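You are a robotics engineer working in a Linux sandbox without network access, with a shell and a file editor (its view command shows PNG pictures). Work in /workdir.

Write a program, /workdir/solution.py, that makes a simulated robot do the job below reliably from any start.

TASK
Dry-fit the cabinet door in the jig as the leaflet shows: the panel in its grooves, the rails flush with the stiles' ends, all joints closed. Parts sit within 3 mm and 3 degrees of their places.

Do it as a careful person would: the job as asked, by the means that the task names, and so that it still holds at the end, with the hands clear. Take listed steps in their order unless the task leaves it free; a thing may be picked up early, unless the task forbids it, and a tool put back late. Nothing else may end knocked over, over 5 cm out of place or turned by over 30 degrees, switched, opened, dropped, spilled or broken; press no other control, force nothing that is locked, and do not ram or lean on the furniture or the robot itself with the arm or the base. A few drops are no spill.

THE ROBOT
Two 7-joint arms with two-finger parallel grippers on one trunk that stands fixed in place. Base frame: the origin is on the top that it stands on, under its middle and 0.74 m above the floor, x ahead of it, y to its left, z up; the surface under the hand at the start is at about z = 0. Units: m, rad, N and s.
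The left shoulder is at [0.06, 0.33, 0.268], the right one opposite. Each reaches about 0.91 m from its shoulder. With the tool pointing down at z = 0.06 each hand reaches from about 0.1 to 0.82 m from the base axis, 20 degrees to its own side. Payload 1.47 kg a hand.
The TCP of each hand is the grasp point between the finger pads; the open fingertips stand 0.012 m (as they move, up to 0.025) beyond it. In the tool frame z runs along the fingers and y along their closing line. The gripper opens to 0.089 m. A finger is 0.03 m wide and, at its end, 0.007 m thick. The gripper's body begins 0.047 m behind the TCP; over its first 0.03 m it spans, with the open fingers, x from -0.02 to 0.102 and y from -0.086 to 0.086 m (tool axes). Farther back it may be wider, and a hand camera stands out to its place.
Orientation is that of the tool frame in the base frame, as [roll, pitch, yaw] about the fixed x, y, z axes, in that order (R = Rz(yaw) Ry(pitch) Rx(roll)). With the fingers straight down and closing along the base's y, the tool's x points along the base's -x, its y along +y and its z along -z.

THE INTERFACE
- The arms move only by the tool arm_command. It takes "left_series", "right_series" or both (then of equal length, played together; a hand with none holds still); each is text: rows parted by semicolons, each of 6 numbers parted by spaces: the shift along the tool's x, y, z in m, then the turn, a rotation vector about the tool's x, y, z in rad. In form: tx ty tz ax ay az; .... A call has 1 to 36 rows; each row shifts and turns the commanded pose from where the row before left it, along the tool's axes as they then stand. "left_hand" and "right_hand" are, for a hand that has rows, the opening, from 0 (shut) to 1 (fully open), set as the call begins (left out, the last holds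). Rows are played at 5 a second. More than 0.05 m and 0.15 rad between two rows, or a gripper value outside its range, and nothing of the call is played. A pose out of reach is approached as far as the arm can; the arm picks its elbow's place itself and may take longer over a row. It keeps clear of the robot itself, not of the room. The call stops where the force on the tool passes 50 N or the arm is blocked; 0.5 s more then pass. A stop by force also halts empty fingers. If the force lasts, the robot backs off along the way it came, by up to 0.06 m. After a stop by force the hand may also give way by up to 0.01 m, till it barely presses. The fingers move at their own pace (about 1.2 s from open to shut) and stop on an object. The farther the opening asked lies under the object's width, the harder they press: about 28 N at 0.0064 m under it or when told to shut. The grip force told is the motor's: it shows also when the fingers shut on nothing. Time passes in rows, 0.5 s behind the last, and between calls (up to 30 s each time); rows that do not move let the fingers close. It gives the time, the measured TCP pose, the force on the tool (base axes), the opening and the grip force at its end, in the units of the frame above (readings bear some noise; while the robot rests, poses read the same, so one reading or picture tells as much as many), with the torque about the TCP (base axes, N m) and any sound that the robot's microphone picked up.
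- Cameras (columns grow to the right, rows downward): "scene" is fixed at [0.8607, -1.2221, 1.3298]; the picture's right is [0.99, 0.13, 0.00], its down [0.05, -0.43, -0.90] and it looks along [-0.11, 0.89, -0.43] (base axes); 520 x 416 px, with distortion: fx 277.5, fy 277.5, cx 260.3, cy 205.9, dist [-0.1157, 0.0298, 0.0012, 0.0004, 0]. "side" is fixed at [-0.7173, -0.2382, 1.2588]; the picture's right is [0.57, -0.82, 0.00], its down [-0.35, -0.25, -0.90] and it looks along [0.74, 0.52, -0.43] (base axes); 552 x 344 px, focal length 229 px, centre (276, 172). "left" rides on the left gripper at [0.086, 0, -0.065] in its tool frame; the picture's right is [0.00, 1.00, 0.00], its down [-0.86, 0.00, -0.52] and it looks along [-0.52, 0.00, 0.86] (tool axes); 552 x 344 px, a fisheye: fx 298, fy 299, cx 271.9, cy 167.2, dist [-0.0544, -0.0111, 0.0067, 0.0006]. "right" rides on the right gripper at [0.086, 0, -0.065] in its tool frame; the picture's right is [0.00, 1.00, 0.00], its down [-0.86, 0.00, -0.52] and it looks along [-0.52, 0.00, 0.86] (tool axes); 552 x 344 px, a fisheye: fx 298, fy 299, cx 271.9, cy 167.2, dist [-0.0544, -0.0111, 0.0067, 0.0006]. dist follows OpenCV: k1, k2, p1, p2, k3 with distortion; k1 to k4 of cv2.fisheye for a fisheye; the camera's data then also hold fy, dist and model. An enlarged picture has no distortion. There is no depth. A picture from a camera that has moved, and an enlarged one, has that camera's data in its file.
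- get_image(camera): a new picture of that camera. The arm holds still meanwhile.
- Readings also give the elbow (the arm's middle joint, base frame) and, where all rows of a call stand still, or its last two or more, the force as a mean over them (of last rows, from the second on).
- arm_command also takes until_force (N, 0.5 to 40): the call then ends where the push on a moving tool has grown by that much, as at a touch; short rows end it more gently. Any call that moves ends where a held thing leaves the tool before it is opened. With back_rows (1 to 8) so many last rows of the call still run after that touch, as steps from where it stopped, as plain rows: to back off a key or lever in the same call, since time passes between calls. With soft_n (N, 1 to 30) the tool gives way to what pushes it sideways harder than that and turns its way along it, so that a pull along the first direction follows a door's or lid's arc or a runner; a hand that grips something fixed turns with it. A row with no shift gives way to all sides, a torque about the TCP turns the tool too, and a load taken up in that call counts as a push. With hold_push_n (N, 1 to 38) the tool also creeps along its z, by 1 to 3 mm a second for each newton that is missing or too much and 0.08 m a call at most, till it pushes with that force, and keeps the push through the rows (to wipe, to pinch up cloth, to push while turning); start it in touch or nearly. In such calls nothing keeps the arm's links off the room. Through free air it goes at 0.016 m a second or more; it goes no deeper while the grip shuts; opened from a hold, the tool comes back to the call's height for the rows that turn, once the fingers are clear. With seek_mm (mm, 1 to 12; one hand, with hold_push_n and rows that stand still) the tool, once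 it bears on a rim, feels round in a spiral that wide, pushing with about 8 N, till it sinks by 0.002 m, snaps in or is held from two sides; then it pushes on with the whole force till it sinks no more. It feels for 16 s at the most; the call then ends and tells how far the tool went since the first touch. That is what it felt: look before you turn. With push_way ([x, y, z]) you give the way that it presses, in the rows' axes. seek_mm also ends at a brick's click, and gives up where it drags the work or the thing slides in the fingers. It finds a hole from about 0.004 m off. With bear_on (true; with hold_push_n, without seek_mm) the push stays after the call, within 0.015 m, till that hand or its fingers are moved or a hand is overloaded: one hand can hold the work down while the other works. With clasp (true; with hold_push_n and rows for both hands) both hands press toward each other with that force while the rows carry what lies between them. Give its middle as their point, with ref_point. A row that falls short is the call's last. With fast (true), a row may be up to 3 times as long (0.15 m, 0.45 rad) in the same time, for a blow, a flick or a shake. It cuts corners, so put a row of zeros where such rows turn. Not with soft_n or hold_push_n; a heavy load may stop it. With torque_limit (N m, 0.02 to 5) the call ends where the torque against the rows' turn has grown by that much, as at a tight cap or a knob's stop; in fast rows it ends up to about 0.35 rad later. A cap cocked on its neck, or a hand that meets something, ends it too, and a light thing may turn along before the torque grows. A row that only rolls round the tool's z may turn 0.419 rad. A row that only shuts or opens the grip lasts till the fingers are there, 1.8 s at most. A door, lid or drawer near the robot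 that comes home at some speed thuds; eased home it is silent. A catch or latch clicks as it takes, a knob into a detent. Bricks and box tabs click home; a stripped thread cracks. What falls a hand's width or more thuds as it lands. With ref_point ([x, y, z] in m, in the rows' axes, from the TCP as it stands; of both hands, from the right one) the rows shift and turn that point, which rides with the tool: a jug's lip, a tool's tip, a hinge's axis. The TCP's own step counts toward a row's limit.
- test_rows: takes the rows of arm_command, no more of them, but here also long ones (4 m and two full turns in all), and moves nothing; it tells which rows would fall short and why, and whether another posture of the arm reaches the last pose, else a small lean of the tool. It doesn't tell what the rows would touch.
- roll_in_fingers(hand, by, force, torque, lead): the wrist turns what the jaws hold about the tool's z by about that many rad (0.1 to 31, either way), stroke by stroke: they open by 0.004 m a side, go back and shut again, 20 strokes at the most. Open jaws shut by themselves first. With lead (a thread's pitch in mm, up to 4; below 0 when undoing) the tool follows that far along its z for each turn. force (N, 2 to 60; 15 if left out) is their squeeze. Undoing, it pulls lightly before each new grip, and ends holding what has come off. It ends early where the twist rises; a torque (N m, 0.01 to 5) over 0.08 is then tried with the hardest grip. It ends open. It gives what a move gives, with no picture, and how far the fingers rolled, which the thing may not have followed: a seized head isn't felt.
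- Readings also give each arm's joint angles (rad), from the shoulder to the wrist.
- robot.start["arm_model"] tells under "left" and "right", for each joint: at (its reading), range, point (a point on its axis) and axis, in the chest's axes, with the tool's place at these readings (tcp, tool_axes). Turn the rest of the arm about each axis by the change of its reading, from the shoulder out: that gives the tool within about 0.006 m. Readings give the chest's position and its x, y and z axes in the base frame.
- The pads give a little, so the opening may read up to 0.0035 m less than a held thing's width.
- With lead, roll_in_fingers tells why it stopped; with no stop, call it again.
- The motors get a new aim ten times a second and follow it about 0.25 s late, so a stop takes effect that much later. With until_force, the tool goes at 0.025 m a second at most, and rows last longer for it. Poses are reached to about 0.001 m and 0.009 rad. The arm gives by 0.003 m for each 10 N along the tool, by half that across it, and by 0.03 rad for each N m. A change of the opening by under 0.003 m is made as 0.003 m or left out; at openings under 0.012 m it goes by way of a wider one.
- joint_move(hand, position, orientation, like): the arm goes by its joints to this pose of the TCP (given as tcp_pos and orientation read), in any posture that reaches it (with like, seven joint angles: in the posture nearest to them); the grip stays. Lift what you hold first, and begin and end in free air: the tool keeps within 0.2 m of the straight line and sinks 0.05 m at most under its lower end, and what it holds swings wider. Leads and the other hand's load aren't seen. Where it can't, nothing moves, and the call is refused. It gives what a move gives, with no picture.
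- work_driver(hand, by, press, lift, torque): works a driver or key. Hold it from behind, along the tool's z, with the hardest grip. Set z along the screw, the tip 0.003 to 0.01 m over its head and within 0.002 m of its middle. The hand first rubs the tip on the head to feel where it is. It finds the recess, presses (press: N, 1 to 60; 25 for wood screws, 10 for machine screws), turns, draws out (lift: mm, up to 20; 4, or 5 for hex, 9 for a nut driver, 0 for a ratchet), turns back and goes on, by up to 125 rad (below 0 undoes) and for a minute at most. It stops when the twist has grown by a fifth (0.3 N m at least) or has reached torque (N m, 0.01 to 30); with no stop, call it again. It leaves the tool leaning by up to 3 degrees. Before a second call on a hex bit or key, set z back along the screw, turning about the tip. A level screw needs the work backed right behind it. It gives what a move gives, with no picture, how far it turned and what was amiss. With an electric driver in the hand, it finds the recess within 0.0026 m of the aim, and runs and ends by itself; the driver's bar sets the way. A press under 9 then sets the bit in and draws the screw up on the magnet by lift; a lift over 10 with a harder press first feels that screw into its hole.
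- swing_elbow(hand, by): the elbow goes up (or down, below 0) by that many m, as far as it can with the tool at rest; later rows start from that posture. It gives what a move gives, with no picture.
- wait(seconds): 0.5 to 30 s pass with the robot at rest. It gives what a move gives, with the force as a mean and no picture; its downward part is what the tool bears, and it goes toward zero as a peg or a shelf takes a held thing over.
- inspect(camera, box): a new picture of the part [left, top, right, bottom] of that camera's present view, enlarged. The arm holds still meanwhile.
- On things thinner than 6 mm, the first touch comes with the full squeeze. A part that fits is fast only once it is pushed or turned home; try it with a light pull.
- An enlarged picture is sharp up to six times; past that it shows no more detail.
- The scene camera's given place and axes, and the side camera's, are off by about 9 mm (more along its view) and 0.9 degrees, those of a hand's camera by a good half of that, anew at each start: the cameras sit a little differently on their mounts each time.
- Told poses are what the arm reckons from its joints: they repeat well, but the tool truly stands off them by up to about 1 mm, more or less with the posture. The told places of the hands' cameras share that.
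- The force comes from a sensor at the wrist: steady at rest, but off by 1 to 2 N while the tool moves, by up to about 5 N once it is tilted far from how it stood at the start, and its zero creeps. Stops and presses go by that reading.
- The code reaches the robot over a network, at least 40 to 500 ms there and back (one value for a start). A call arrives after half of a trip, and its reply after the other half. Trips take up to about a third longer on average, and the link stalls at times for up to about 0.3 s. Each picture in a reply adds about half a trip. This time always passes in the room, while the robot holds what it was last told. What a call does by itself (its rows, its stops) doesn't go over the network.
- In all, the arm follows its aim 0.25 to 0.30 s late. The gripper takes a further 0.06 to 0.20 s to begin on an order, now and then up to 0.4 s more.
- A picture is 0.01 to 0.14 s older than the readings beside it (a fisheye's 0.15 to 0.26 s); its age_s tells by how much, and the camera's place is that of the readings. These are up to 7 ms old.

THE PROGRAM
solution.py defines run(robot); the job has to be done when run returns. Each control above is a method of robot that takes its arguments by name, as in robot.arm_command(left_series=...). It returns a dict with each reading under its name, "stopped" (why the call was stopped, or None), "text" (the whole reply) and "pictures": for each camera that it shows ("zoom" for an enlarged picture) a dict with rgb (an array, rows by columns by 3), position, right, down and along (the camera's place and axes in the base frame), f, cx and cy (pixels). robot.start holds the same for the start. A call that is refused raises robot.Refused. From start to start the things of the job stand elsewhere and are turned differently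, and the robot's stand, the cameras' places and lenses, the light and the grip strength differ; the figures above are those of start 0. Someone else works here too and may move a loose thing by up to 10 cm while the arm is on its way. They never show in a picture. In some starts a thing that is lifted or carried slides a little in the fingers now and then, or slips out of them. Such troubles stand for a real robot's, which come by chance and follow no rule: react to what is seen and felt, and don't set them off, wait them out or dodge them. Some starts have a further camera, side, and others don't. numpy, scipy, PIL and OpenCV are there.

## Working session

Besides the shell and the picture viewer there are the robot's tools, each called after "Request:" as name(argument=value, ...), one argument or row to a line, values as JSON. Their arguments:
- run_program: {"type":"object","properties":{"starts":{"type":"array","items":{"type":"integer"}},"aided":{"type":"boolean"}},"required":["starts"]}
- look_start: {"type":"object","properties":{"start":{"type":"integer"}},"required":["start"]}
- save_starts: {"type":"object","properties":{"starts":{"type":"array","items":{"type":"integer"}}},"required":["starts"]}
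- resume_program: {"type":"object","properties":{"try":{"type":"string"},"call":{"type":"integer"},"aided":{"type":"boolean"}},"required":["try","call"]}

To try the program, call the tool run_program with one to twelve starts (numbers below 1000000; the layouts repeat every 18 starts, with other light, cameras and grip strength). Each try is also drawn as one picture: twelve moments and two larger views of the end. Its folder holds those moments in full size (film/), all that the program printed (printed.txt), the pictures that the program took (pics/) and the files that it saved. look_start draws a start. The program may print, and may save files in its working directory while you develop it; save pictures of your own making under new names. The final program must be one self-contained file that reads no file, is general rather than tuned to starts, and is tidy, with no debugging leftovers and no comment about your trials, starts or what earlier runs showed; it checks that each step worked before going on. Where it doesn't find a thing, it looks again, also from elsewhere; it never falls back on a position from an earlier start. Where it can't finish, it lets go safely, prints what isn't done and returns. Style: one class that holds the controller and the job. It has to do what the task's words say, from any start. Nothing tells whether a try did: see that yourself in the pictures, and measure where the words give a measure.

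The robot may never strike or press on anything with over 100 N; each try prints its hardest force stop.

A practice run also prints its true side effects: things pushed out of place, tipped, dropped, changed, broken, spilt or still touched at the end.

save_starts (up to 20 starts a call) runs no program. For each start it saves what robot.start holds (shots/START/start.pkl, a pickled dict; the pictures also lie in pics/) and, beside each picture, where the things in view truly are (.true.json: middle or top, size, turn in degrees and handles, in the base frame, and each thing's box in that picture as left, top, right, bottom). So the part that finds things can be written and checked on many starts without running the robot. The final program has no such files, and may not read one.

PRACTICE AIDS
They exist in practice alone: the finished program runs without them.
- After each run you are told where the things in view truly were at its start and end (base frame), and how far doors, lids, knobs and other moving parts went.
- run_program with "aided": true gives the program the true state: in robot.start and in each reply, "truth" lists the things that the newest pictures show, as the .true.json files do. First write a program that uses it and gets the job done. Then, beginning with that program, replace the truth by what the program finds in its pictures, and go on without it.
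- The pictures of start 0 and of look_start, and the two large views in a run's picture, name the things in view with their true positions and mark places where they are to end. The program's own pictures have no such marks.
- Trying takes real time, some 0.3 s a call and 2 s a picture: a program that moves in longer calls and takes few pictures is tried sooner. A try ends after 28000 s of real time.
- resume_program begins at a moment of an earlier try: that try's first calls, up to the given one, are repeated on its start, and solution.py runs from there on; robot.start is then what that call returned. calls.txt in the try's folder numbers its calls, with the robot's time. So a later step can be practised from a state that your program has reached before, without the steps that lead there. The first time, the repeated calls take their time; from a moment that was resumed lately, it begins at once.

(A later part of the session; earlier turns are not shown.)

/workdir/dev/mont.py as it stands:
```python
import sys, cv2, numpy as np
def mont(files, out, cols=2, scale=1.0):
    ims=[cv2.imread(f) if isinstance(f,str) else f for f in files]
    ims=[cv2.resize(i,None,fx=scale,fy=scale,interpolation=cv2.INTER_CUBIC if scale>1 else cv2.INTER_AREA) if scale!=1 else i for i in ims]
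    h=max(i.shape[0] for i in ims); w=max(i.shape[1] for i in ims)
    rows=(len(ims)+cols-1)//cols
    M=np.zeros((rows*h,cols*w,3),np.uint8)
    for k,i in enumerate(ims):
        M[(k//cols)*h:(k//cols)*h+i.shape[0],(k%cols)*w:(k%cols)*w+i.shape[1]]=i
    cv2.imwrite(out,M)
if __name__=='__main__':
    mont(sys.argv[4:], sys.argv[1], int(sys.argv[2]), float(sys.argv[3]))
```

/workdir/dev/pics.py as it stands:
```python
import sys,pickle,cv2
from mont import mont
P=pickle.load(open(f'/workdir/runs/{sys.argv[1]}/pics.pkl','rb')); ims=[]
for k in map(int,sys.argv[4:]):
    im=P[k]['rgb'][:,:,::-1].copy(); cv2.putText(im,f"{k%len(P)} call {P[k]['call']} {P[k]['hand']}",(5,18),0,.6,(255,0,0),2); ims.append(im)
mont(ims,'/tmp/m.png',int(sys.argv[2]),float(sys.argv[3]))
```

```bash
cd /workdir && cat src/40_fit.py
```

```text
    # ------------------------------------------------------------------ measuring

    def make_view(self, hand, picture):
        axes = Rotation.from_matrix(np.c_[picture['right'], picture['down'], picture['along']]).as_matrix()
        tone = cv2.GaussianBlur(np.log(picture['rgb'].astype(np.float32) + 20), (0, 0), 0.8)
        peer = self.OTHER[hand]
        middles, radii = self.body(peer, self.joints(peer))
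        balls = np.unique(np.c_[middles[0, :6].reshape(-1, 3), radii[:6].ravel()], axis=0)
        fingers = Record(shape=Record(planes=self.hand(hand).shape.planes[:2]), pose=self.tool(hand))
        return Record(arm=self.arms[hand], told=frame(picture['position'], axes), pose=np.eye(4), tone=tone,
                      focal=picture['f'], centre=np.array([picture['cx'], picture['cy']]) - 0.5,
                      hands=[fingers, self.hand(peer)], balls=balls, edges={})

    @staticmethod
    def camera(view):
        """Where the camera truly was: as told, corrected for its mount and for this one view."""
        return view.told @ view.arm.mount.pose @ view.pose

    def pixels(self, view, points):
        local = moved(inverse(self.camera(view)), points)
        return view.centre + view.focal * local[..., :2] / np.maximum(local[..., 2:], 1e-3)

    def visible(self, view, points, things):
        """Which points lie in the picture and behind neither these things nor the robot."""
        eye, pixels = self.camera(view)[:3, 3], self.pixels(view, points)
        seen = np.all((pixels > 5) & (pixels < np.array(view.tone.shape[1::-1]) - 6), 1)
        for thing in [*things, *view.hands]:
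            seen[seen] = ~self.hidden(thing, eye, points[seen])
        rays, balls = points[seen] - eye, view.balls[:, :3] - eye
        along = unit(rays) @ balls.T
        hit = (length(balls) ** 2 - along ** 2 < view.balls[:, 3] ** 2) & (along > 0) & (along < length(rays)[:, None])
        seen[seen] = ~hit.any(1)
        return seen

    def match(self, view, thing, chosen, reach):
        """For edge points of a thing: the edge's normal in the picture, and offset and strength of the nearest step.

        Reach and offset count in units of a pixel or, from close by, of the width of an eased edge.
        """
        points = moved(thing.pose, thing.shape.points[chosen])
        pixels = self.pixels(view, points)
        along = unit(self.pixels(view, points + 1e-3 * thing.shape.ways[chosen] @ thing.pose[:3, :3].T) - pixels)
        normal = along[:, ::-1] * [-1, 1]
        slack = np.hypot(0.9, 4e-4 * view.focal / length(points - self.camera(view)[:3, 3]).mean())
        reach = reach * slack
        marks = np.arange(-np.ceil(reach) - 2, np.ceil(reach) + 3)
        grid = (pixels[:, None] + marks[:, None] * normal[:, None]).astype(np.float32)
        along = along[:, None].astype(np.float32)
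        profile = sum(cv2.remap(view.tone, grid + k * along, None, cv2.INTER_LINEAR, borderMode=cv2.BORDER_REPLICATE)
                      for k in (-3, -1.5, 0, 1.5, 3)) / 5
        slope = length(profile[:, 2:] - profile[:, :-2]) / 2
        before, at, after = slope[:, :-2], slope[:, 1:-1], slope[:, 2:]
        peak = (at >= before) & (at > after) & (at > 0.012)
        offsets = marks[2:-2] + peak * 0.5 * (before - after) / np.minimum(before - 2 * at + after, -1e-9)
        strength = peak * np.minimum(at / 0.05, 1)
        best = np.arange(len(points)), (strength * np.exp(-0.5 * (offsets / (0.6 * reach)) ** 2)).argmax(1)
        return normal / slack, offsets[best] / slack, strength[best]

    def adjust(self, things, views, free, reaches, others=()):
        """Shift poses till the things' edges lie on the pictures' edges, looking less far each round.

        free lists (record, leeway of its six degrees of freedom); a record is a thing, a view or a camera mount.
        """
        leeway = np.concatenate([spread for _, spread in free]) + 1e-9
        total = np.zeros(len(leeway))
        for turn, reach in enumerate(reaches):
            if turn % 3 == 0:
                pairs = [(view, thing, self.visible(view, moved(thing.pose, thing.shape.points), [*things, *others]))
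                         for view in views for thing in things]
            rows = []
            for view, thing, seen in pairs:
                if not seen.any():
                    continue
                normal, offset, weight = self.match(view, thing, seen, reach)
                into = inverse(self.camera(view)) @ thing.pose
                own = thing.shape.points[seen]
                local = moved(into, own)
                slope = np.c_[normal, -np.sum(normal * local[:, :2], 1) / local[:, 2]] * view.focal / local[:, 2:]
                by_thing = np.c_[slope @ into[:3, :3], np.cross(own, slope @ into[:3, :3])]
                by_camera = -np.c_[slope, np.cross(local, slope)]
                blocks = [by_thing if who is thing else by_camera * (who is view or who is view.arm.mount)
                          for who, _ in free]
                rows.append(np.column_stack([*blocks, offset, weight]))
            if not rows:
                return
            rows = np.vstack(rows)
            slopes, offsets, step = rows[:, :-2], rows[:, -2], np.zeros(len(leeway))
            for width in (1, 0.5, 0.3, 0.25):
                weighted = slopes.T * rows[:, -1] ** 2 / (1 + ((offsets - slopes @ step) / (width * reach)) ** 2)
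                weighted /= reach ** 2
                step = np.linalg.solve(weighted @ slopes + np.diag(leeway ** -2.0),
                                       weighted @ offsets - total / leeway ** 2)
            total += step
            for (who, _), change in zip(free, step.reshape(-1, 6)):
                who.pose = who.pose @ frame(change[:3], change[3:])

    def tally(self, thing, views, others):
        """For each direction of a thing's edges: how many points the pictures bear out, and how many are visible."""
        hits, counts = np.zeros((2, 3))
        for view in views:
            seen = self.visible(view, moved(thing.pose, thing.shape.points), [thing, *others])
            if seen.any():
                _, offset, strength = self.match(view, thing, seen, 3)
                hits += strength * np.exp(-0.5 * (offset / 1.2) ** 2) @ thing.shape.ways[seen] ** 2
                counts += np.sum(thing.shape.ways[seen] ** 2, 0)
        return hits, counts

    def support(self, thing, views, others=()):
        """The share of a thing's visible edges that the pictures bear out; short edges count for more than their length."""
        hits, counts = self.tally(thing, views, others)
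        return np.average(hits / (counts + 2), weights=np.sqrt(counts + 0.1))

    def evidence(self, part, views, others):
        """What speaks for a part's pose, to be weighed against another: edges found or missed, and shade in its groove."""
        hits, counts = self.tally(part, views, others)
        lines = moved(part.pose, part.shape.groove + [[[0, y, 0]] for y in (0, 0.0065, -0.0065)])
        total = np.sum(hits - 0.45 * counts)
        for view in views:
            seen = self.visible(view, lines.reshape(-1, 3), [part, *others]).reshape(3, -1).all(0)
            if seen.any():
                pixels = self.pixels(view, lines[:, seen]).astype(np.float32)
                groove, *lips = cv2.remap(view.tone[..., 0], pixels, None, cv2.INTER_LINEAR)
                distinct = np.clip(length(pixels[1] - pixels[2]) - 5, 0, 12)
                total += distinct @ (np.clip(np.minimum(*lips) - groove, -0.2, 0.3) - 0.06)
        return total

    @staticmethod
    def edge_map(view, blur):
        """At half size and for eight directions: how near a pixel is to an edge that runs that way."""
        if blur not in view.edges:
            gx, gy = (cv2.Sobel(view.tone, cv2.CV_32F, k, 1 - k, scale=1 / 8) for k in (1, 0))
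            xx, xy, yy = (cv2.GaussianBlur((a * b).sum(2), (0, 0), 1) for a, b in ((gx, gx), (gx, gy), (gy, gy)))
            angle, strength = np.arctan2(-2 * xy, yy - xx), np.sqrt(np.hypot(2 * xy, yy - xx))
            ridge = cv2.Canny((gx * 4000).astype(np.int16), (gy * 4000).astype(np.int16), 36, 60, L2gradient=True) > 0
            maps = []
            for k in range(8):
                aligned, nearness = ridge & (np.cos(angle - k * np.pi / 4) > 0.8), 0
                for level in (0.015, 0.04):
                    away = cv2.distanceTransform(np.uint8(~(aligned & (strength > level))), cv2.DIST_L2, 3)[::2, ::2]
                    nearness = nearness + 0.5 * np.exp(-0.5 * np.minimum(away / blur, 9) ** 2)
                maps.append(np.pad(nearness[1:-1, 1:-1], 1))
            view.edges[blur] = np.array(maps)
        return view.edges[blur]

    def on_edges(self, view, points, ways, blur):
        """How well edge points with their directions fall on the picture's edges, from 0 to 1."""
        edges, pixels = self.edge_map(view, blur), self.pixels(view, points)
        along = self.pixels(view, points + 1e-3 * ways) - pixels
        direction = np.rint(np.arctan2(along[..., 1], along[..., 0]) * 8 / np.pi).astype(int) % 8
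        cell = np.clip(np.rint(pixels / 2), 0, np.array(edges.shape[:0:-1]) - 1).astype(int)
        return edges[direction, cell[..., 1], cell[..., 0]]

    @staticmethod
    def places(xs, ys, yaws):
        """A grid of poses on the bench."""
        poses = np.tile([frame(turn=[0, 0, yaw]) for yaw in yaws], (len(xs), len(ys), 1, 1, 1))
        poses[..., 0, 3], poses[..., 1, 3] = np.reshape(xs, (-1, 1, 1)), np.reshape(ys, (-1, 1))
        return poses.reshape(-1, 4, 4)

    def search(self, thing, views, places, leeway, others=()):
        """Put a thing at the best of these places, or leave it near its own; returns how well the pictures bear it out."""
        usual, scores = Record(shape=thing.shape, pose=places.mean(0) if thing.pose is None else thing.pose), 0
        for view in views:
            seen = self.visible(view, moved(usual.pose, thing.shape.points), [*others] + [usual] * (thing.pose is not None))
            if thing.pose is None:
                seen &= ~self.hidden(Record(shape=thing.shape, pose=np.eye(4)), [0, 0, 9], thing.shape.points)
            sample = self.random.permutation(np.flatnonzero(seen))[:min(seen.sum() // 3, 50)]
            points, ways = thing.shape.points[sample], thing.shape.ways[sample]
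            scores = scores + np.concatenate([
                self.on_edges(view, moved(some, points), ways @ some[:, :3, :3].transpose(0, 2, 1), 5).sum(1)
                for some in np.array_split(places, len(places) // 2000 + 1)])
        starts, found = [] if thing.pose is None else [thing.pose], []
        apart = max(0.01, length(thing.shape.high - thing.shape.low) / 35)
        for _ in range(6):
            starts.append(places[scores.argmax()])
            scores[length(moved(places - starts[-1], thing.shape.corners[:8])).max(1) < apart] = 0
        for thing.pose in starts:
            self.adjust([thing], views, [(thing, leeway)], (8, 6, 4, 3, 2, 2), others)
            found.append((self.support(thing, views, others), thing.pose))
        quality, thing.pose = max(found, key=lambda entry: entry[0] + 0.03 * (entry is found[0]))
        return quality

    def find_steel_plate(self, views):
        """The place where two dark grey strips flank a wooden base."""
        grid = np.stack(np.meshgrid(np.arange(0, 1, 0.005), np.arange(-0.6, 0.6, 0.005), 0.008, indexing='ij'), -1)
        steel = 0
        for view in views:
            usual = np.median(view.tone, (0, 1))
            grey = view.tone[..., 0] - view.tone[..., 2] < usual[0] - usual[2] - 0.22
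            dark = view.tone[..., 1] < usual[1] - 0.2
            layers = np.dstack([grey & dark, grey]).astype(np.float32)
            steel = steel + cv2.remap(layers, self.pixels(view, grid[:, :, 0]).astype(np.float32), None, cv2.INTER_LINEAR)
        steel = cv2.GaussianBlur(steel, (0, 0), 1)
        places = self.places(np.arange(0.33, 0.68, 0.008), np.arange(-0.25, 0.3, 0.008), np.arange(0, np.pi, 0.05))
        scores = 0
        for y, layer, sign in ((0.06, 0, 1), (-0.06, 0, 1), (0, 1, -1), (0.09, 0, -0.5), (-0.09, 0, -0.5)):
            cell = np.rint(moved(places, np.linspace([-0.135, y, 0], [0.135, y, 0], 10)) / 0.005).astype(int)
            scores = scores + sign * steel[cell[..., 0], cell[..., 1] + 120, layer].sum(1)
        return places[scores.argmax()]
```

```bash
cd /workdir && cat src/45_find.py src/30_look.py
```

```text
    # ------------------------------------------------------------------ finding the parts

    def things(self, *but):
        """Everything known to stand on the bench."""
        things = [self.jig, self.leaflet, *self.boards.values(), *self.loose, *self.fitted]
        return [thing for thing in things if thing.pose is not None and not any(thing is other for other in but)]

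    def sight_lines(self, view):
        """The straight edges of a picture: their ends in pixels, and the rays through these."""
        grey = np.uint8(np.clip(150 + 130 * (view.tone[..., 1] - np.median(view.tone[..., 1])), 0, 255))
        ends = cv2.createLineSegmentDetector(quant=1.0).detect(grey)[0].reshape(-1, 2, 2)
        camera, ends = self.camera(view), ends[np.argsort(-length(ends[:, 1] - ends[:, 0]))]
        rays = np.dstack([(ends - view.centre) / view.focal, np.ones((len(ends), 2))]) @ camera[:3, :3].T
        off_leaflet = ~self.hidden(self.leaflet, camera[:3, 3], camera[:3, 3] + rays.mean(1))
        return ends[off_leaflet][:260], rays[off_leaflet][:260]

    def edges_in_space(self, views):
        """Straight edges over the bench that two pictures agree on, best first: [edge, end, 3]."""
        found = []
        for (a, (_, rays)), (b, (ends, far)) in itertools.permutations([(v, self.sight_lines(v)) for v in views], 2):
            eye, planes = self.camera(a)[:3, 3], unit(np.cross(far[:, 0], far[:, 1]))
            ranges = planes @ (self.camera(b)[:3, 3] - eye) / (rays @ planes.T + 1e-12)
            heights = eye[2] + ranges * rays[..., 2:]
            crossing = np.abs(unit(np.cross(rays[:, 0], rays[:, 1])) @ planes.T) < 0.985
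            i, j = np.nonzero(crossing & np.all((heights > -0.003) & (heights < 0.17), 1))
            edges, span = eye + ranges[i, :, j, None] * rays[i], ends[j, 1:] - ends[j, :1]
            low, high = np.sort(np.sum((self.pixels(b, edges) - ends[j, :1]) * span, 2) / length(span) ** 2).T
            shared = (np.minimum(high, 1) - np.maximum(low, 0)) / (np.maximum(high, 1) - np.minimum(low, 0))
            found.append(np.c_[edges.reshape(-1, 6), shared][shared > 0.4])
        found = np.vstack(found)
        edges = found[:, :6].reshape(-1, 2, 3)
        points, ways = np.linspace(edges[:, 0], edges[:, 1], 7)[1:-1], unit(edges[:, 1] - edges[:, 0])
        scores = found[:, 6] + sum(np.minimum(2 * self.on_edges(view, points, ways, 2), 1).mean(0) ** 2 for view in views)
        return edges[np.argsort(-scores)[:3000]]

    @staticmethod
    def corners(edges):
        """Where two edges meet at a right angle: the corner, its three directions and how far both edges reach."""
        middles, ways, spans = edges.mean(1), unit(edges[:, 1] - edges[:, 0]), length(edges[:, 1] - edges[:, 0])
        i, j = np.nonzero((np.abs(ways @ ways.T) < 0.12) & (spans[:, None] > spans) & (cdist(middles, middles) < 0.2))
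        apart = middles[j] - middles[i]
        first, second = -np.sum(apart * ways[i], 1), np.sum(apart * ways[j], 1)
        u, v = ways[i] * np.sign(first)[:, None], ways[j] * np.sign(second)[:, None]
        w = unit(np.cross(u, v))
        middle, half = np.abs(np.c_[first, second]), np.c_[spans[i], spans[j]] / 2
        meet = (np.abs(np.sum(apart * w, 1)) < 0.003) & np.all((middle - half > -0.004) & (middle - half < 0.03), 1)
        return (middles[i] - middle[:, :1] * u)[meet], np.stack([u, np.cross(w, u), w], 2)[meet], (middle + half)[meet]

    @staticmethod
    def level_corners(edges):
        """The same for both ends of each level edge, taken for the top edge of a part that stands or lies."""
        edges = edges[np.abs(unit(edges[:, 1] - edges[:, 0])[:, 2]) < 0.2]
        edges = np.r_[edges, edges[:, ::-1]]
        spans, u = length(edges[:, 1] - edges[:, 0]), unit(edges[:, 1] - edges[:, 0])
        w = unit(np.cross(u, [0, 0, -1]))
        return edges[:, 0], np.stack([u, np.cross(w, u), w], 2), np.c_[spans, spans * np.nan]

    def guesses(self, kind, edges, views):
        """Poses that put a part's corner on one of the edges' corners, the likeliest distinct ones."""
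        origins, ways, spans = map(np.concatenate, zip(self.corners(edges), self.level_corners(edges)))
        poses = []
        for order, side in itertools.product(itertools.permutations(range(3)), (1, -1)):
            size = kind.size[list(order)]
            fits = ~np.any((spans > size[:2] + 0.005) | (spans < 0.3 * size[:2]), 1)
            some = np.tile(np.eye(4), (fits.sum(), 1, 1))
            some[:, :3, order] = ways[fits]
            some[:, :3, 1] *= np.linalg.det(some)[:, None]
            some[:, :3, 3] = origins[fits] + ways[fits] @ (size * [1, 1, side] / 2)
            poses.append(some)
        poses = np.concatenate(poses)
        poses = poses[poses[:, 2, 3] - np.abs(poses[:, 2, :3]) @ kind.size / 2 > -0.006]
        cells = np.c_[poses[:, :3, 3] / 0.003, np.abs(poses[:, :3, :3]).reshape(-1, 9) / 0.08].round()
        poses = poses[np.unique(cells, axis=0, return_index=True)[1]]
        signs = np.array([np.roll([along, a, b], axis) for axis in range(3) for a in (1, -1) for b in (1, -1)
                          for along in ((-0.75, -0.25, 0.25, 0.75) if axis != 1 else (0,))])
        points, faces = moved(poses, signs * kind.size / 2), np.trunc(signs)
        along = (faces == 0) @ poses[:, :3, :3].transpose(0, 2, 1)
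        scores = 0
        for view in views:
            eyes = moved(inverse(poses), self.camera(view)[None, :3, 3])
            seen = np.any(eyes * faces > kind.size / 2, 2)
            scores = scores + (seen * self.on_edges(view, points, along, 2)).sum(1) / seen.sum(1)
        chosen = []
        while len(chosen) < 8 and scores.max(initial=0) > 0:
            chosen.append(poses[scores.argmax()])
            scores[np.abs(moved(inverse(chosen[-1]), points) / (kind.size / 2 + 0.005)).max((1, 2)) < 1] = 0
        return chosen

    def redness(self, part, views, others):
        """The share of a part's visible bulk that is redder than the bench, as the door's wood is."""
        points, votes = moved(part.pose, part.shape.filling), [np.zeros(1)]
        for view in views:
            column, row = np.rint(self.pixels(view, points[self.visible(view, points, others)])).astype(int).T
            red = cv2.blur(view.tone[..., 0] - view.tone[..., 1], (5, 5))
            votes.append(np.clip((red[row, column] - np.median(red[::8, ::8])) / 0.04, 0, 1))
        return np.concatenate(votes).mean()

    def settle(self, part, views, reaches, jolts):
        """Fit a loose part, then jolt the fit off edges that only look right. The views give a little, as the arm does."""
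        def fit(start):
            part.pose = start
            self.adjust([part], views, [(part, self.LOOSE)] + [(view, self.IN_VIEW / 4) for view in views], reaches, others)
            found = Record(pose=part.pose, evidence=self.evidence(part, views, others),
                           support=self.support(part, views, others))
            for view in views:
                view.pose = np.eye(4)
            return found

        others, confused = self.things(part), part.kind.confused
        fits, radii = [fit(start) for start in part.pose @ confused[:2]], length(part.kind.size * (1 - np.eye(3))) / 2
        for k, (shift, swing) in enumerate(self.random.normal(0, 0.003, (jolts, 2, 3))):
            best = max(fits, key=lambda found: found.evidence if k % 5 else found.support)
            fits.append(fit(best.pose @ confused[k % len(confused)] @ frame(shift, swing / radii)))
        best = max(fits, key=lambda found: found.evidence)
        part.pose = best.pose
        part.quality = best.support * (0.4 + 0.6 * self.redness(part, views, others))

    def room_between(self, shape, poses, things):
        """The least gap between a shape, at any of these poses, and the things; negative where they overlap."""
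        least, poses = 0.05, np.reshape(poses, (-1, 4, 4))
        for thing in things:
            into = inverse(thing.pose) @ poses
            for solid, points in ((thing.shape, moved(into, shape.points)),
                                  (shape, moved(inverse(into), thing.shape.points))):
                near = np.all((points > solid.low - 0.02) & (points < solid.high + 0.02), -1)
                least = self.depth(solid, points[near]).min(initial=least)
        return least

    def find_parts(self, views, wanted):
        """Add to the loose parts those of the wanted kinds that the pictures show."""
        edges = self.edges_in_space(views)
        for kind in wanted:
            for thing in self.things():
                edges = edges[self.depth(thing.shape, moved(inverse(thing.pose), edges)).max(1) > 0.0025]
            guesses = self.guesses(kind, edges[:900], views) + [seat.pose for seat in self.seats if seat.kind is kind]
            parts = [Record(kind=kind, shape=kind.shape, pose=pose) for pose in guesses
                     if self.room_between(kind.shape, pose, self.things()) > -0.005]
            for part in parts:
                self.settle(part, views, (5, 4, 3, 3, 2, 2), 0)
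            print('   find', kind.name, sorted([round(float(p.quality), 2) for p in parts])[::-1][:3])  #D
            parts = [part for part in parts if part.quality > 0.54]
            self.loose += sorted(parts, key=lambda part: -part.quality)[:1]

    def find_board(self, hand, views):
        board, side = self.boards[hand], np.arange(0.1, 0.58, 0.007) * (1 if hand == 'left' else -1)
        if board.pose is not None:
            self.adjust([board], views, [(board, self.ON_BENCH)], (8, 6, 4, 3, 2, 2), self.things(board))
        if board.pose is None or self.support(board, views, self.things(board)) < 0.4:
            board.pose, places = None, self.places(np.arange(0.38, 0.62, 0.007), side, np.arange(0, np.pi, 0.06))
            if self.search(board, views, places, self.ON_BENCH, self.things()) < 0.3:
                board.pose = None

    def survey(self, middle, with_board):
        """Look over a piece of the bench from four sides; forget what is no longer there and note what is."""
        hand, side = ('left', 1) if middle[1] > 0.1 else ('right', -1)
        self.park(self.OTHER[hand])
        views = self.views_of(hand, [*middle, 0.03], half_angle=0.55, offsets=[
            (0.03, 0.21 * side, 0.4), (0.22, 0, 0.4), (0.01, -0.22 * side, 0.4), (-0.13, -0.04 * side, 0.44)])
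        self.loose = [part for part in self.loose if length(part.pose[:2, 3] - middle) > 0.2]
        if with_board:
            self.find_board(hand, views)
        wanted = [self.stile, self.stile, self.panel, self.rail, self.rail]
        for part in self.loose + self.fitted:
            del wanted[[kind is part.kind for kind in wanted].index(True)]
        self.find_parts(views, wanted)

    def find_missing_parts(self):
        """Look for parts that are not accounted for: where one was last seen, then all over the bench."""
        places = [(0.49, 0.37), (0.5, -0.25), (0.5, 0.05), (0.36, 0.3), (0.36, -0.3), (0.56, 0.46), (0.56, -0.4), (0.36, 0)]
        bench = self.wall.pose[:2, 3] - [0, 0.52]
        if self.last_seen is not None:
            places.insert(0, np.clip(self.last_seen - bench, (0.36, -0.4), (0.56, 0.46)))
            places.sort(key=lambda place: length(bench + place - self.last_seen))
        for place in places:
            if len(self.loose + self.fitted) < len(self.seats):
                self.survey(bench + place, with_board=abs(place[1]) > 0.2)

    def examine(self, part):
        """Take a close look at a loose part from three sides, above all for where its groove is."""
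        hand, middle = 'left' if part.pose[1, 3] > 0.05 else 'right', part.pose[:3, 3]
        self.park(self.OTHER[hand])
        views = self.views_of(hand, middle, [(0, -0.19, 0.29), (0.17, 0, 0.3), (0, 0.19, 0.29)],
                              half_angle=0.18 + length(part.kind.size))
        before = part.pose  #D
        self.settle(part, views, (12, 8, 6, 4, 3, 2, 2), 60)
        print('   examine', part.kind.name, round(part.quality, 2), mm(inverse(before) @ part.pose))  #D
        if part.quality < 0.45:
            self.forget(part)
            raise RuntimeError(f'the {part.kind.name} is no longer where it was')

    def forget(self, part):
        self.loose, self.last_seen = [other for other in self.loose if other is not part], part.pose[:2, 3]
    # ------------------------------------------------------------------ looking

    def picture(self, hand, target, half_angle):
        """An enlarged picture from a hand's camera, centred on a point."""
        if self.state is not self.at_rest:
            self.state = self.at_rest = self.robot.wait(seconds=0.5)
        x, y, z = moved(inverse(self.tool(hand)), np.array([target]))[0] - [0.086, 0, -0.065]
        ray = unit(np.array([y, -0.855 * x - 0.518 * z, -0.518 * x + 0.855 * z]))
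        half = min(298 * half_angle, 166)
        middle = np.clip([272, 167] + 298 * np.arccos(ray[2]) * unit(ray[:2]), half, np.array([552, 344]) - half)
        box = [int(v) for v in np.r_[middle - half, middle + half]]
        return self.make_view(hand, self.robot.inspect(camera=hand, box=box)['pictures']['zoom'])

    def aim(self, hand, target, offsets, upright=False):
        """Bring a camera to target + the first offset that it can reach, facing the target. Returns whether it could.

        With upright the camera leads on the far side of the hand, so that views from all round also roll it round.
        """
        now = self.joints(hand)
        for offset in offsets:
            ray = unit(-offset)
            across = unit(np.cross([1e-3, 0, 1], ray))
            facing = frame(target + offset, np.c_[np.cross(across, ray), across, ray])
            best, least = None, np.inf
            for roll in np.arange(-3, 5) * np.pi / 4:
                tool = facing @ frame(turn=[0, 0, roll]) @ frame(turn=[0, 0.33, 0]) @ frame([-0.086, 0, 0.065])
                posture, cost = self.posture_for(hand, tool)
                if posture is not None:
                    cost += 3 * abs(roll) if upright else length(posture - now)
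                    best, least = (posture, cost) if cost < least else (best, least)
            if best is not None:
                self.travel(hand, best)
                return True
        return False

    def change_of_view(self):
        """A turn about the vertical, so that each new look after a failure is from somewhere else."""
        return frame(turn=[0, 0, 0.55 * np.sin(1.9 * self.relooks)])[:3, :3]

    def views_of(self, hand, target, offsets, half_angle=0.5, upright=False):
        """Pictures of a point from about these offsets, as far as the hand gets there."""
        views, spreads = [], np.array([0, 0.1, 0.1, 0.15, 0.15, 0.2, 0.2, 0.25, 0.3, 0.3, 0.4, 0.4])
        for offset in np.array(offsets) @ self.change_of_view():
            near = offset + self.random.normal(0, length(offset), (12, 3)) * [1, 1, 0.4] * spreads[:, None]
            if self.aim(hand, np.array(target, float), near, upright):
                views.append(self.picture(hand, target, half_angle))
        if len(views) < min(2, len(offsets) - 1):
            raise RuntimeError(f'the {hand} hand cannot get its camera into place')
        return views
```

```bash
cd /workdir && cut -c1-170 runs/045_start319/log.txt | sed -n '/ panel l\| panel r/,$p' | head -70
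```

```text
632 panel l w6 o[32, 32] t[  0   0 -29] lean1 c7 None
<84>   sight left 0.83 [0.0 0.8 0.1|-0 0 -0]
<85>   sight left 0.79 [0.1 -0.1 0.2|-0 -0 0]
   gripped 0.006 [-0.5, -0.6, 0.2] [-0.0 -0.3 0.1|-3 -5 -5]
   weight panel 0.5 False
<86><87>   gauge 0.81 [0.84, 0.77] slip [-1.2 -0.8 -1.5|-0 19 -3] off [-2.5 -1.1 -30.3|-6 15 6]
<88><89>   gauge 0.83 [0.84, 0.76] slip [-0.4 -0.2 0.1|-2 0 -1] off [-0.6 -0.1 0.0|-2 0 6]
   lower 0 0 [-2.4 0.2 -95.6|8 5 -1] [0.1, -0.7, -0.5] [0.11, -0.02, 0.0] True
<90><91>   gauge 0.81 [0.86, 0.76] slip [0.2 -0.0 -0.6|-1 13 -1] short 95.9
<92><93>   gauge 0.83 [0.86, 0.75] slip [0.9 0.2 0.5|-0 1 -1] off [0.9 0.3 -26.8|3 12 -4]
<94><95>   gauge 0.81 [0.87, 0.75] slip [-0.1 0.1 0.5|-1 10 0] off [0.5 -0.0 0.7|-3 15 -5]
   lower 0 0 [-4.9 -0.7 -94.7|7 1 7] [-0.2, -1.0, -0.2] [0.18, -0.02, 0.0] True
<96><97>   gauge 0.83 [0.85, 0.75] slip [-0.1 0.1 0.4|0 8 -0] short 94.7
<98><99>   gauge 0.8 [0.86, 0.77] slip [-0.4 -0.2 -1.1|-0 4 -0] off [-0.9 1.5 -26.6|-5 10 -4]
<100><101>   gauge 0.82 [0.87, 0.77] slip [0.3 0.2 0.2|-1 2 2] off [0.9 0.1 0.4|1 6 7]
   lower 0 1 [-5.9 -0.4 -94.7|6 1 -1] [0.4, -0.8, -0.1] [0.16, -0.01, -0.01] True
<102><103>   gauge 0.83 [0.87, 0.76] slip [0.0 -0.2 0.5|0 7 -1] short 94.5
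<104><105>   gauge 0.79 [0.86, 0.76] slip [-0.0 0.1 -0.4|-0 -2 1] off [-0.3 -2.2 -26.4|-0 -1 -2]
<106><107>   gauge 0.8 [0.85, 0.76] slip [0.3 0.0 -0.5|1 15 -0] off [-0.0 -0.4 -0.7|-0 14 -1]
   lower 0 -1 [-7.3 -0.8 -95.6|8 9 0] [-0.2, -0.9, 0.0] [0.18, -0.01, 0.0] True
<108><109>   gauge 0.8 [0.85, 0.76] slip [0.1 -0.1 0.1|1 6 1] short 95.7
<110><111>   gauge 0.8 [0.86, 0.76] slip [-0.3 -0.1 5.0|0 -6 1] off [-0.6 1.3 -22.3|-4 4 1]
<112><113>   gauge 0.82 [0.86, 0.77] slip [0.4 -0.0 0.3|-0 -7 1] off [0.0 -0.3 0.7|5 -8 3]
   lower 1 0 [-7.2 -0.7 -94.0|1 2 5] [0.0, -0.9, -0.2] [0.17, -0.02, 0.0] True
<114><115>   gauge 0.83 [0.86, 0.76] slip [0.1 -0.3 -0.0|1 12 -1] short 95.1
<116><117>   gauge 0.79 [0.87, 0.74] slip [0.3 -0.2 -1.1|2 18 -2] off [3.3 -0.5 -26.7|4 32 0]
<118><119>   gauge 0.82 [0.88, 0.76] slip [0.2 -0.1 0.4|2 0 -1] off [-0.8 -0.1 1.3|7 -0 -1]
   lower -1 0 [-9.3 -0.3 -94.5|-2 4 -2] [0.0, -0.7, -0.8] [0.11, -0.03, 0.0] True
<120><121>   gauge 0.82 [0.89, 0.75] slip [0.3 -0.3 0.2|1 7 0] short 94.9
790 Setback: the panel does not go in.
<122><123>   check bottom stile 0.71 [0.9 -0.0 -0.0|-0 -0 0]
   check first rail 0.26 [-0.5 -0.0 0.8|0 5 0]
   check second rail 0.78 [0.7 0.1 0.7|-0 -0 0]
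<124><125>   check first rail 0.32 [-0.5 -0.0 1.1|0 -8 0]
<126><127><128><129>   find panel [0.57, 0.55, 0.42]
   find rail [0.32, 0.32, 0.32]
<130><131><132><133>   find panel [0.49, 0.45, 0.45]
   find rail [0.73, 0.73, 0.73]
<134><135><136><137>   find panel [0.41, 0.27, 0.24]
   find rail [0.73, 0.73, 0.5]
<138><139><140><141>   find stile [0.87, 0.87, 0.87]
   find panel [0.35, 0.34, 0.31]
   find rail [0.72, 0.72, 0.48]
<142><143><144><145>   find stile [0.89, 0.88, 0.88]
   find panel [0.47, 0.33, 0.29]
<146><147><148><149>   find stile [0.87, 0.87, 0.51]
   find panel [0.46, 0.46, 0.42]
<150><151><152><153>   find panel [0.79, 0.76, 0.64]
<154><155><156>   examine rail 0.84 [0.7 -0.2 -0.4|-1 -7 2]
1079 first rail r w19 o[45, 45] t[  0   0 -17] lean0 c2 None
<157>   sight right 0.74 [0.0 -0.0 0.0|-0 -0 -0]
<158>   sight right 0.84 [0.0 0.3 -0.2|-0 0 -0]
   gripped 0.0189 [-0.1, 0.2, 2.1] [0.0 0.3 -0.0|2 -6 -3]
   weight rail 0.9 False
<159><160>   gauge 0.82 [0.89, 0.74] slip [0.4 -0.9 5.9|-2 -30 0] off [0.8 -1.1 -74.8|-2 -25 1]
<161><162>   gauge 0.82 [0.88, 0.74] slip [-0.3 -0.2 -0.2|0 -2 0] off [-0.5 0.6 -0.3|-2 -7 1]
<163><164>   gauge 0.82 [0.87, 0.74] slip [0.3 0.0 0.2|-0 0 1] off [0.0 -0.6 -33.7|4 1 2]
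<165><166>   gauge 0.8 [0.87, 0.76] slip [0.1 0.1 -0.1|0 5 -0] off [-0.3 0.2 -0.2|-4 10 -6]
   lower 0 0 [-0.8 0.3 -0.4|1 2 1] [-0.3, 0.1, 2.5] [-0.05, -0.01, 0.0] True
<167><168>   check first rail 0.77 [-0.4 -0.2 0.3|1 -4 -0]
<169><170><171>   examine panel 0.76 [1.0 0.8 1.4|2 -3 6]
1168 panel l w6 o[32, 32] t[  0   0 -29] lean1 c6 None
<172>   sight left 0.78 [0.0 -0.5 -0.0|0 -0 -0]
<173>   sight left 0.76 [0.2 0.1 -0.0|0 -0 -0]
   gripped 0.006 [0.4, -0.9, 0.0] [0.2 0.4 -0.4|0 -1 -5]
   weight panel 0.8 False
<174><175>   gauge 0.78 [0.86, 0.76] slip [-0.1 -0.7 11.2|-1 14 -2] off [-0.8 -1.2 -19.1|-0 12 13]
<176><177>   gauge 0.81 [0.86, 0.75] slip [0.1 -0.1 0.4|-0 -2 -1] off [-0.2 -0.4 0.4|2 -1 -1]
   lower 0 0 [-0.1 -0.3 0.0|-3 -3 -2] [0.6, -0.9, 0.8] [0.16, 0.09, -0.03] True
<178><179>   check panel 0.75 [-0.1 0.0 -0.1|-0 0 0]
```

```bash
cd /workdir && cut -c1-170 runs/045_start314/log.txt | sed -n '12,135p'
```

```text
   find rail [0.78, 0.78, 0.78]
<23><24><25><26>   find stile [0.81, 0.81, 0.81]
   find stile [0.59, 0.56, 0.33]
<27><28><29>   examine stile 0.83 [-0.4 5.7 -1.1|-60 5 1]
284 bottom stile r w19 o[45, 45] t[ 0  0 10] lean0 c4 None
<30>   sight right 0.87 [0.2 0.5 0.2|0 -0 -0]
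<31>   sight right 0.87 [0.1 0.4 0.5|0 -0 -1]
   gripped 0.0189 [0.4, 0.9, 0.7] [-0.1 -0.3 0.7|0 -1 3]
   weight stile 2.0 False
<32><33>   gauge 0.68 [0.52, 0.8] slip [3.6 -1.8 0.6|2 10 2] off [4.0 -3.0 31.6|1 7 -0]
<34><35>   gauge 0.75 [0.57, 0.79] slip [0.5 -0.6 -2.6|1 -1 6] off [0.6 -0.6 -1.1|3 4 7]
   lower 0 0 [-0.6 -0.2 -27.7|-3 4 -0] [-0.3, -0.6, 0.0] [0.01, 0.02, 0.04] True
<36><37>   gauge 0.74 [0.62, 0.75] slip [-0.3 -0.4 -1.8|1 -5 1] short 25.0
<38><39>   gauge 0.75 [0.5, 0.82] slip [0.8 0.2 4.0|0 2 1] off [0.7 -0.9 32.3|3 3 -1]
<40><41>   gauge 0.73 [0.58, 0.8] slip [-0.3 -0.1 -3.0|1 3 -1] off [-0.2 0.3 -0.3|5 4 -1]
   lower 0 0 [-0.9 -0.5 -27.0|5 -4 -1] [0.8, -1.8, 0.2] [0.02, 0.02, -0.07] True
<42><43>   gauge 0.75 [0.62, 0.78] slip [4.7 -0.2 -1.6|0 3 0] short 24.6
<44><45>   gauge 0.66 [0.5, 0.81] slip [-5.3 0.2 3.6|-1 2 0] off [0.3 1.2 31.0|-1 8 2]
<46><47>   gauge 0.73 [0.57, 0.81] slip [-1.0 -0.3 -1.7|1 -1 1] off [-0.2 -0.5 1.3|3 -7 4]
   lower 0 1 [0.1 -0.9 -26.0|4 -4 3] [-0.6, -0.8, -1.1] [0.0, 0.06, 0.0] True
<48><49>   gauge 0.76 [0.6, 0.78] slip [3.4 0.0 -1.4|-0 -5 -1] short 24.3
<50><51>   gauge 0.73 [0.53, 0.81] slip [-3.3 0.3 3.1|-1 6 -0] off [0.5 -1.9 32.3|-4 -2 -4]
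<52><53>   gauge 0.74 [0.6, 0.81] slip [0.1 -0.1 -1.3|1 2 -2] off [1.1 -0.4 -0.1|2 6 4]
   lower 0 -1 [-0.8 0.4 -27.8|-2 1 -5] [-0.5, -0.9, 1.1] [-0.02, 0.03, 0.01] True
<54><55>   gauge 0.75 [0.65, 0.75] slip [0.1 -0.2 -1.9|0 -6 1] short 24.9
<56><57>   gauge 0.68 [0.52, 0.81] slip [1.5 -0.1 2.1|0 22 0] off [3.5 1.4 31.5|2 18 6]
<58><59>   gauge 0.74 [0.58, 0.8] slip [-0.2 -0.1 -1.1|0 -15 1] off [0.0 -0.5 -0.5|1 -15 -1]
   lower 1 0 [-4.0 -0.5 -61.3|1 7 4] [0.6, -1.6, 0.2] [0.05, 0.07, 0.0] True
<60><61>   gauge 0.78 [0.48, 0.79] slip [2.9 -0.2 0.4|3 146 2] short 78.7
<62><63>   gauge 0.63 [0.21, 0.81] slip [-1.2 0.0 2.4|1 0 1] off [2.1 1.2 47.5|5 152 -1]
<64><65>   gauge 0.73 [0.47, 0.8] slip [-1.5 -0.1 -1.2|2 0 0] off [-2.8 -1.5 -1.6|-0 7 -2]
<66><67>   gauge 0.72 [0.39, 0.8] slip [-0.0 0.2 0.6|-0 2 -0] off [-0.0 2.4 1.1|6 -4 -3]
<68><69>   gauge 0.76 [0.39, 0.81] slip [0.0 -0.3 -0.7|1 -3 0] off [-0.5 -1.4 -0.0|-3 1 1]
   lower -1 0 [-5.2 0.5 -29.6|3 1 5] [-1.0, 0.7, 0.7] [-0.16, -0.11, 0.02] True
<70><71>   gauge 0.74 [0.62, 0.78] slip [-0.2 0.3 -4.9|-1 -2 -1] short 25.4
410 Setback: the bottom stile does not go in.
<72><73><74><75>   find stile [0.8, 0.8, 0.8]
   find stile [0.67, 0.65, 0.6]
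<76><77><78>   examine stile 0.77 [1.0 -1.3 -8.7|17 0 -1]
450 bottom stile r w19 o[45, 45] t[ 0  0 10] lean1 c4 None
<79>   sight right 0.86 [-0.1 0.6 -0.2|0 0 -1]
<80>   sight right 0.86 [0.1 0.8 0.1|0 -0 -0]
   gripped 0.0189 [0.3, -0.2, -0.1] [0.4 0.6 1.4|-2 -4 1]
   weight stile 1.7 False
465 Setback: the stile slipped out of the right hand.
<81><82><83><84>   find stile [0.81, 0.78, 0.76]
   find stile [0.79, 0.79, 0.64]
<85><86><87>   examine stile 0.71 [1.9 -0.2 0.1|3136 -11 3]
498 bottom stile r w57 o[83] t[60 -5  0] lean26 c18 l w19 o[45] t[ 0  0 10] lean0 c2
<88>   sight right 0.72 [1.1 -0.1 -2.0|0 -0 0]
<89>   sight right 0.7 [-0.2 0.6 -1.3|0 -0 -0]
   gripped 0.0572 [0.2, -1.1, 0.0] [-0.3 -0.7 0.3|1 -2 -1]
   weight stile 1.8 False
<90>   sight left 0.79 [-0.4 -0.7 -0.5|6 0 -4]
<91>   sight left 0.82 [-0.2 0.4 0.1|32 -3 1]
   gripped 0.0189 [0.3, -0.1, 2.1] [-0.7 -0.4 -0.5|14 -4 6]
<92><93>   gauge 0.73 [0.82, 0.72] slip [-2.7 0.2 -11.0|1 28 4] off [-4.5 -0.4 19.6|-1 28 13]
<94><95>   gauge 0.84 [0.89, 0.73] slip [0.2 0.2 0.7|-1 -32 2] off [-0.2 -0.0 0.2|2 -28 7]
<96><97>   gauge 0.84 [0.88, 0.73] slip [-0.2 -0.1 0.5|-1 1 0] off [-0.5 -0.4 0.5|-5 -3 -0]
   lower 0 0 [-0.4 0.6 0.3|-1 -1 -1] [-3.1, 3.9, 0.1] [-0.16, -0.21, -0.03] True
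<98><99>   check bottom stile 0.88 [-0.2 0.2 -0.2|-0 -3 0]
<100><101><102>   examine rail 0.83 [0.1 1.0 1.1|-4 -0 0]
584 first rail r w19 o[45, 45] t[ -3   0 -16] lean15 c4 None
<103>   sight right 0.69 [0.5 1.7 0.0|0 0 -0]
<104>   sight right 0.65 [0.4 1.4 0.0|0 -0 -0]
   gripped 0.0189 [0.1, -1.0, 0.0] [-0.1 -0.3 -0.3|1 1 -3]
   weight rail 0.5 False
<105><106>   gauge 0.52 [0.69, 0.74] slip [-3.6 -0.2 6.9|-0 -165 -0] off [-5.4 -2.5 -24.3|-2 -164 -4]
<107><108>   gauge 0.54 [0.67, 0.75] slip [-1.4 -0.2 -0.5|-0 1 -0] off [-0.4 0.1 0.3|5 -1 -2]
<109><110>   gauge 0.54 [0.67, 0.75] slip [0.0 -0.3 -1.1|-1 -1 -0] off [0.1 0.0 -35.3|-1 5 6]
<111><112>   gauge 0.58 [0.62, 0.75] slip [0.6 -0.4 0.9|-1 3 -1] off [-0.0 -1.7 0.4|5 -4 -3]
   lower 0 0 [-0.6 1.0 -7.7|-6 -2 4] [0.4, -1.5, 0.5] [0.1, 0.02, 0.02] True
<113><114>   gauge 0.61 [0.64, 0.76] slip [-0.3 -0.0 0.1|-0 2 -1] short 7.0
<115><116>   gauge 0.58 [0.67, 0.75] slip [-0.3 -0.2 -0.9|-0 -10 -1] off [-0.2 0.3 -29.8|1 -2 -4]
<117><118>   gauge 0.57 [0.67, 0.75] slip [-0.0 0.1 0.2|-1 6 -1] off [0.3 -0.3 0.0|-1 3 3]
<119><120>   gauge 0.57 [0.66, 0.75] slip [0.1 0.0 0.1|-1 0 -1] off [0.3 -0.2 -34.0|-1 4 2]
<121><122>   gauge 0.62 [0.65, 0.76] slip [0.5 -0.0 0.7|-1 6 -0] off [0.0 1.0 0.7|-5 -4 -7]
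   lower 0 0 [-1.0 1.0 -7.6|-3 1 3] [0.1, -1.2, 0.3] [0.09, 0.0, 0.01] True
<123><124>   gauge 0.59 [0.63, 0.76] slip [0.0 0.1 -0.0|-0 0 -1] short 6.9
<125><126>   gauge 0.6 [0.67, 0.75] slip [-0.7 -0.3 -1.2|-2 -13 -1] off [-0.0 1.3 -30.5|0 -4 -0]
<127><128>   gauge 0.59 [0.68, 0.75] slip [0.0 -0.0 0.4|-2 8 -1] off [-0.8 -0.3 1.0|-1 3 -1]
<129><130>   gauge 0.58 [0.67, 0.75] slip [0.3 -0.0 -0.2|-1 -0 -1] off [0.0 0.6 -33.9|-2 3 -2]
<131><132>   gauge 0.64 [0.55, 0.76] slip [-0.2 -0.1 -0.4|-1 -3 -1] off [-0.0 -0.7 -0.3|-2 1 -1]
   lower 0 1 [0.2 0.4 0.9|-0 3 -0] [-0.6, -1.7, 0.5] [0.11, 0.04, -0.02] True
<133><134>   check first rail 0.63 [0.3 -0.1 0.1|0 -3 -0]
<135><136><137>   examine rail 0.85 [0.6 1.3 0.1|0 -0 -1]
696 second rail l w19 o[45, 45] t[  0   0 -17] lean0 c3 None
<138>   sight left 0.8 [0.2 -0.1 0.1|-0 0 0]
<139>   sight left 0.91 [-0.2 -0.0 -0.3|-0 -0 -0]
   gripped 0.0192 [-0.4, -0.5, -0.3] [0.3 0.2 0.2|2 -5 -1]
   weight rail 1.0 False
<140><141>   gauge 0.69 [0.79, 0.76] slip [-1.9 0.1 -0.4|-0 10 -1] off [-0.0 -2.7 -82.3|-2 15 -10]
<142><143>   gauge 0.78 [0.83, 0.76] slip [0.4 0.3 0.5|-0 5 -1] off [-0.3 -0.2 -0.5|-1 2 -5]
<144><145>   gauge 0.79 [0.84, 0.76] slip [0.1 0.1 -0.0|-0 -1 -1] off [-0.2 -0.2 -34.4|-2 1 -6]
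<146><147>   gauge 0.81 [0.86, 0.75] slip [0.1 -0.0 0.2|-1 -5 -1] off [-0.4 0.4 1.1|0 -12 2]
   lower 0 0 [-0.4 0.2 0.3|-3 1 5] [-1.0, 0.5, -0.6] [0.01, -0.07, -0.01] True
<148><149>   check second rail 0.74 [-0.4 -0.2 0.0|1 -6 -0]
<150><151><152>   examine panel 0.84 [-0.7 0.3 1.4|-4 -2 -2]
759 panel l w6 o[32, 32] t[  0   0 -29] lean0 c7 None
<153>   sight left 0.81 [0.1 0.7 -0.1|0 -0 -0]
<154>   sight left 0.72 [-0.2 0.1 0.1|0 0 -0]
   gripped 0.0059 [0.1, 0.6, -0.3] [-0.3 -0.2 1.1|-1 5 -1]
   weight panel 0.8 False
781 Setback: the panel slipped out of the left hand.
<155><156>   check bottom stile 0.83 [-0.2 0.0 -0.0|-0 -0 0]
   check first rail 0.69 [0.7 0.1 0.3|-0 -3 -0]
   check second rail 0.66 [-0.3 0.0 -0.6|0 -10 -0]
<157><158><159><160>   find panel [0.78, 0.67, 0.67]
<161><162><163>   examine panel 0.78 [-0.8 -0.6 1.0|-9 2 5]
878 panel l w6 o[32, 32] t[ -4   0 -28] lean15 c8 None
<164>   sight left 0.81 [0.1 -0.1 0.0|-0 -0 -0]
<165>   sight left 0.77 [0.2 -0.1 0.2|-0 -0 -0]
   gripped 0.0059 [0.8, 0.3, -0.6] [-0.4 -0.3 1.7|3 5 4]
   weight panel 0.4 False
<166><167>   gauge 0.66 [0.87, 0.71] slip [3.1 -0.3 4.6|-2 -25 -2] off [1.4 1.4 -26.1|-8 -28 -8]
<168><169>   gauge 0.68 [0.88, 0.71] slip [-0.9 -0.1 -0.0|1 -3 -0] off [-0.5 -0.4 0.1|3 -9 1]
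   lower 0 0 [27.3 0.4 -90.1|3 -2 -7] [-0.3, 0.5, 0.0] [0.03, 0.03, -0.01] True
<170><171>   gauge 0.71 [0.88, 0.71] slip [-0.1 -0.4 0.2|2 -5 -1] short 93.4
<172><173>   gauge 0.81 [0.87, 0.75] slip [0.6 -0.0 -0.8|-0 -2 -1] off [0.7 -0.7 -25.3|5 1 -10]
<174><175>   gauge 0.77 [0.86, 0.76] slip [-0.5 0.2 0.2|4 0 -1] off [-0.7 0.6 0.1|0 -4 -1]
   lower 0 0 [28.5 0.8 -90.2|2 -9 1] [-0.4, 0.2, -0.6] [0.05, 0.01, -0.02] True
<176><177>   gauge 0.82 [0.86, 0.75] slip [0.1 -0.1 0.2|1 -3 1] short 93.2
<178><179>   gauge 0.76 [0.86, 0.76] slip [0.2 0.3 -0.6|-0 -0 -2] off [0.8 0.3 -30.6|5 0 -1]
<180><181>   gauge 0.78 [0.86, 0.76] slip [-0.3 -0.1 0.6|2 0 -0] off [-0.3 1.2 0.6|-1 -4 8]
```

```bash
cd /workdir && cut -c1-170 runs/045_start319/log.txt | sed -n '/first rail/,/ panel l/p' | head -52; dev/py dev/pics.py 045_start319 3 0.7 79 80 89 90 91 122 2>&1 | tail -3; cp /tmp/m.png /tmp/m319.png; dev/py dev/pics.py 045_start314 3 0.7 34 36 37 105 106 114 169 170 171 2>&1 | tail -3
```

```text
295 first rail l w19 o[45, 45] t[  0   0 -17] lean0 c5 None
<39>   sight left 0.78 [-0.4 0.1 -0.0|-0 -0 0]
<40>   sight left 0.88 [0.1 -0.2 0.1|-0 -0 0]
   gripped 0.0192 [-0.3, -0.6, 0.0] [0.5 -0.0 1.2|3 -0 -0]
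   weight rail 0.9 False
<41><42>   gauge 0.76 [0.79, 0.74] slip [-1.9 -1.3 -1.7|-2 -7 -2] off [-2.4 0.2 -29.9|2 -5 4]
<43><44>   gauge 0.77 [0.8, 0.74] slip [-0.0 0.2 -0.4|1 11 -1] off [0.0 -0.3 0.0|3 5 4]
<45><46>   gauge 0.78 [0.77, 0.75] slip [-0.1 -0.1 0.3|0 -5 -1] off [0.1 -0.2 -33.7|-5 7 -5]
<47><48>   gauge 0.77 [0.82, 0.75] slip [0.4 0.0 0.2|0 -8 -1] off [0.4 0.3 0.2|-1 -16 3]
   lower 0 0 [0.2 -0.1 -2.8|2 -4 -3] [0.7, -0.7, 0.6] [0.1, -0.11, -0.01] True
<49><50>   gauge 0.74 [0.8, 0.75] slip [0.2 0.3 1.7|0 9 0] short 0.5
<51><52>   check first rail 0.73 [0.1 -0.0 0.8|0 -5 0]
<53><54><55>   examine rail 0.81 [0.6 -0.1 0.7|3 -3 0]
411 second rail r w19 o[35, 45] t[ -9   0 -23] lean30 c7 None
<56>   sight right 0.79 [0.4 0.8 -0.0|0 0 0]
<57>   sight right 0.77 [-0.1 0.2 -0.2|0 -0 0]
   gripped 0.0189 [-0.2, 0.0, 2.3] [-0.9 -0.3 -0.4|-2 2 3]
   weight rail 0.5 False
428 Setback: the rail slipped out of the right hand.
<58><59>   check bottom stile 0.85 [-1.3 -0.0 -0.0|0 -0 0]
   check first rail 0.79 [0.4 -0.1 1.1|0 -2 0]
<60><61><62><63>   find panel [0.76, 0.76, 0.76]
   find rail [0.75, 0.75, 0.59]
<64><65><66>   examine rail 0.77 [2.5 -0.5 0.6|-5 -0 10]
514 second rail r w19 o[45] t[10  0 23] lean15 c3 l w19 o[45] t[  3   0 -16] lean15 c2
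<67>   sight right 0.65 [0.1 1.3 -0.1|-0 -0 -0]
<68>   sight right 0.74 [0.2 -0.2 0.1|-0 -0 -0]
   gripped 0.0189 [0.8, 0.5, 2.2] [0.3 -0.1 0.6|-1 3 -1]
   weight rail 0.6 False
<69>   sight left 0.85 [0.2 1.9 -0.9|1 53 -7]
<70>   sight left 0.85 [-0.8 -0.0 -0.5|1 2 2]
   gripped 0.0192 [1.1, 0.3, 1.2] [-0.7 0.5 0.5|-2 -1 -1]
<71><72>   gauge 0.81 [0.87, 0.75] slip [0.2 1.1 0.3|-2 -15 -3] off [1.2 0.9 -80.6|4 -15 1]
<73><74>   gauge 0.83 [0.86, 0.75] slip [-0.4 0.3 0.1|-0 7 -1] off [0.1 0.6 0.4|-0 3 1]
<75><76>   gauge 0.83 [0.87, 0.75] slip [0.0 -0.2 -0.1|-0 -2 -0] off [0.1 -1.0 -34.4|-1 2 0]
<77><78>   gauge 0.84 [0.82, 0.76] slip [0.2 0.2 0.6|-1 3 -0] off [0.2 0.7 0.4|-2 4 -3]
   lower 0 0 [-0.9 0.1 -0.7|1 -3 -3] [-1.3, -0.9, 5.9] [0.16, -0.01, 0.03] False
<79><80>   check second rail 0.8 [0.7 0.1 0.8|-0 -1 0]
<81><82><83>   examine panel 0.83 [1.1 -1.0 -1.0|16 -3 -2]
632 panel l w6 o[32, 32] t[  0   0 -29] lean1 c7 None
   check first rail 0.26 [-0.5 -0.0 0.8|0 5 0]
   check second rail 0.78 [0.7 0.1 0.7|-0 -0 0]
<124><125>   check first rail 0.32 [-0.5 -0.0 1.1|0 -8 0]
<126><127><128><129>   find panel [0.57, 0.55, 0.42]
   find rail [0.32, 0.32, 0.32]
<130><131><132><133>   find panel [0.49, 0.45, 0.45]
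   find rail [0.73, 0.73, 0.73]
<134><135><136><137>   find panel [0.41, 0.27, 0.24]
   find rail [0.73, 0.73, 0.5]
<138><139><140><141>   find stile [0.87, 0.87, 0.87]
   find panel [0.35, 0.34, 0.31]
   find rail [0.72, 0.72, 0.48]
```

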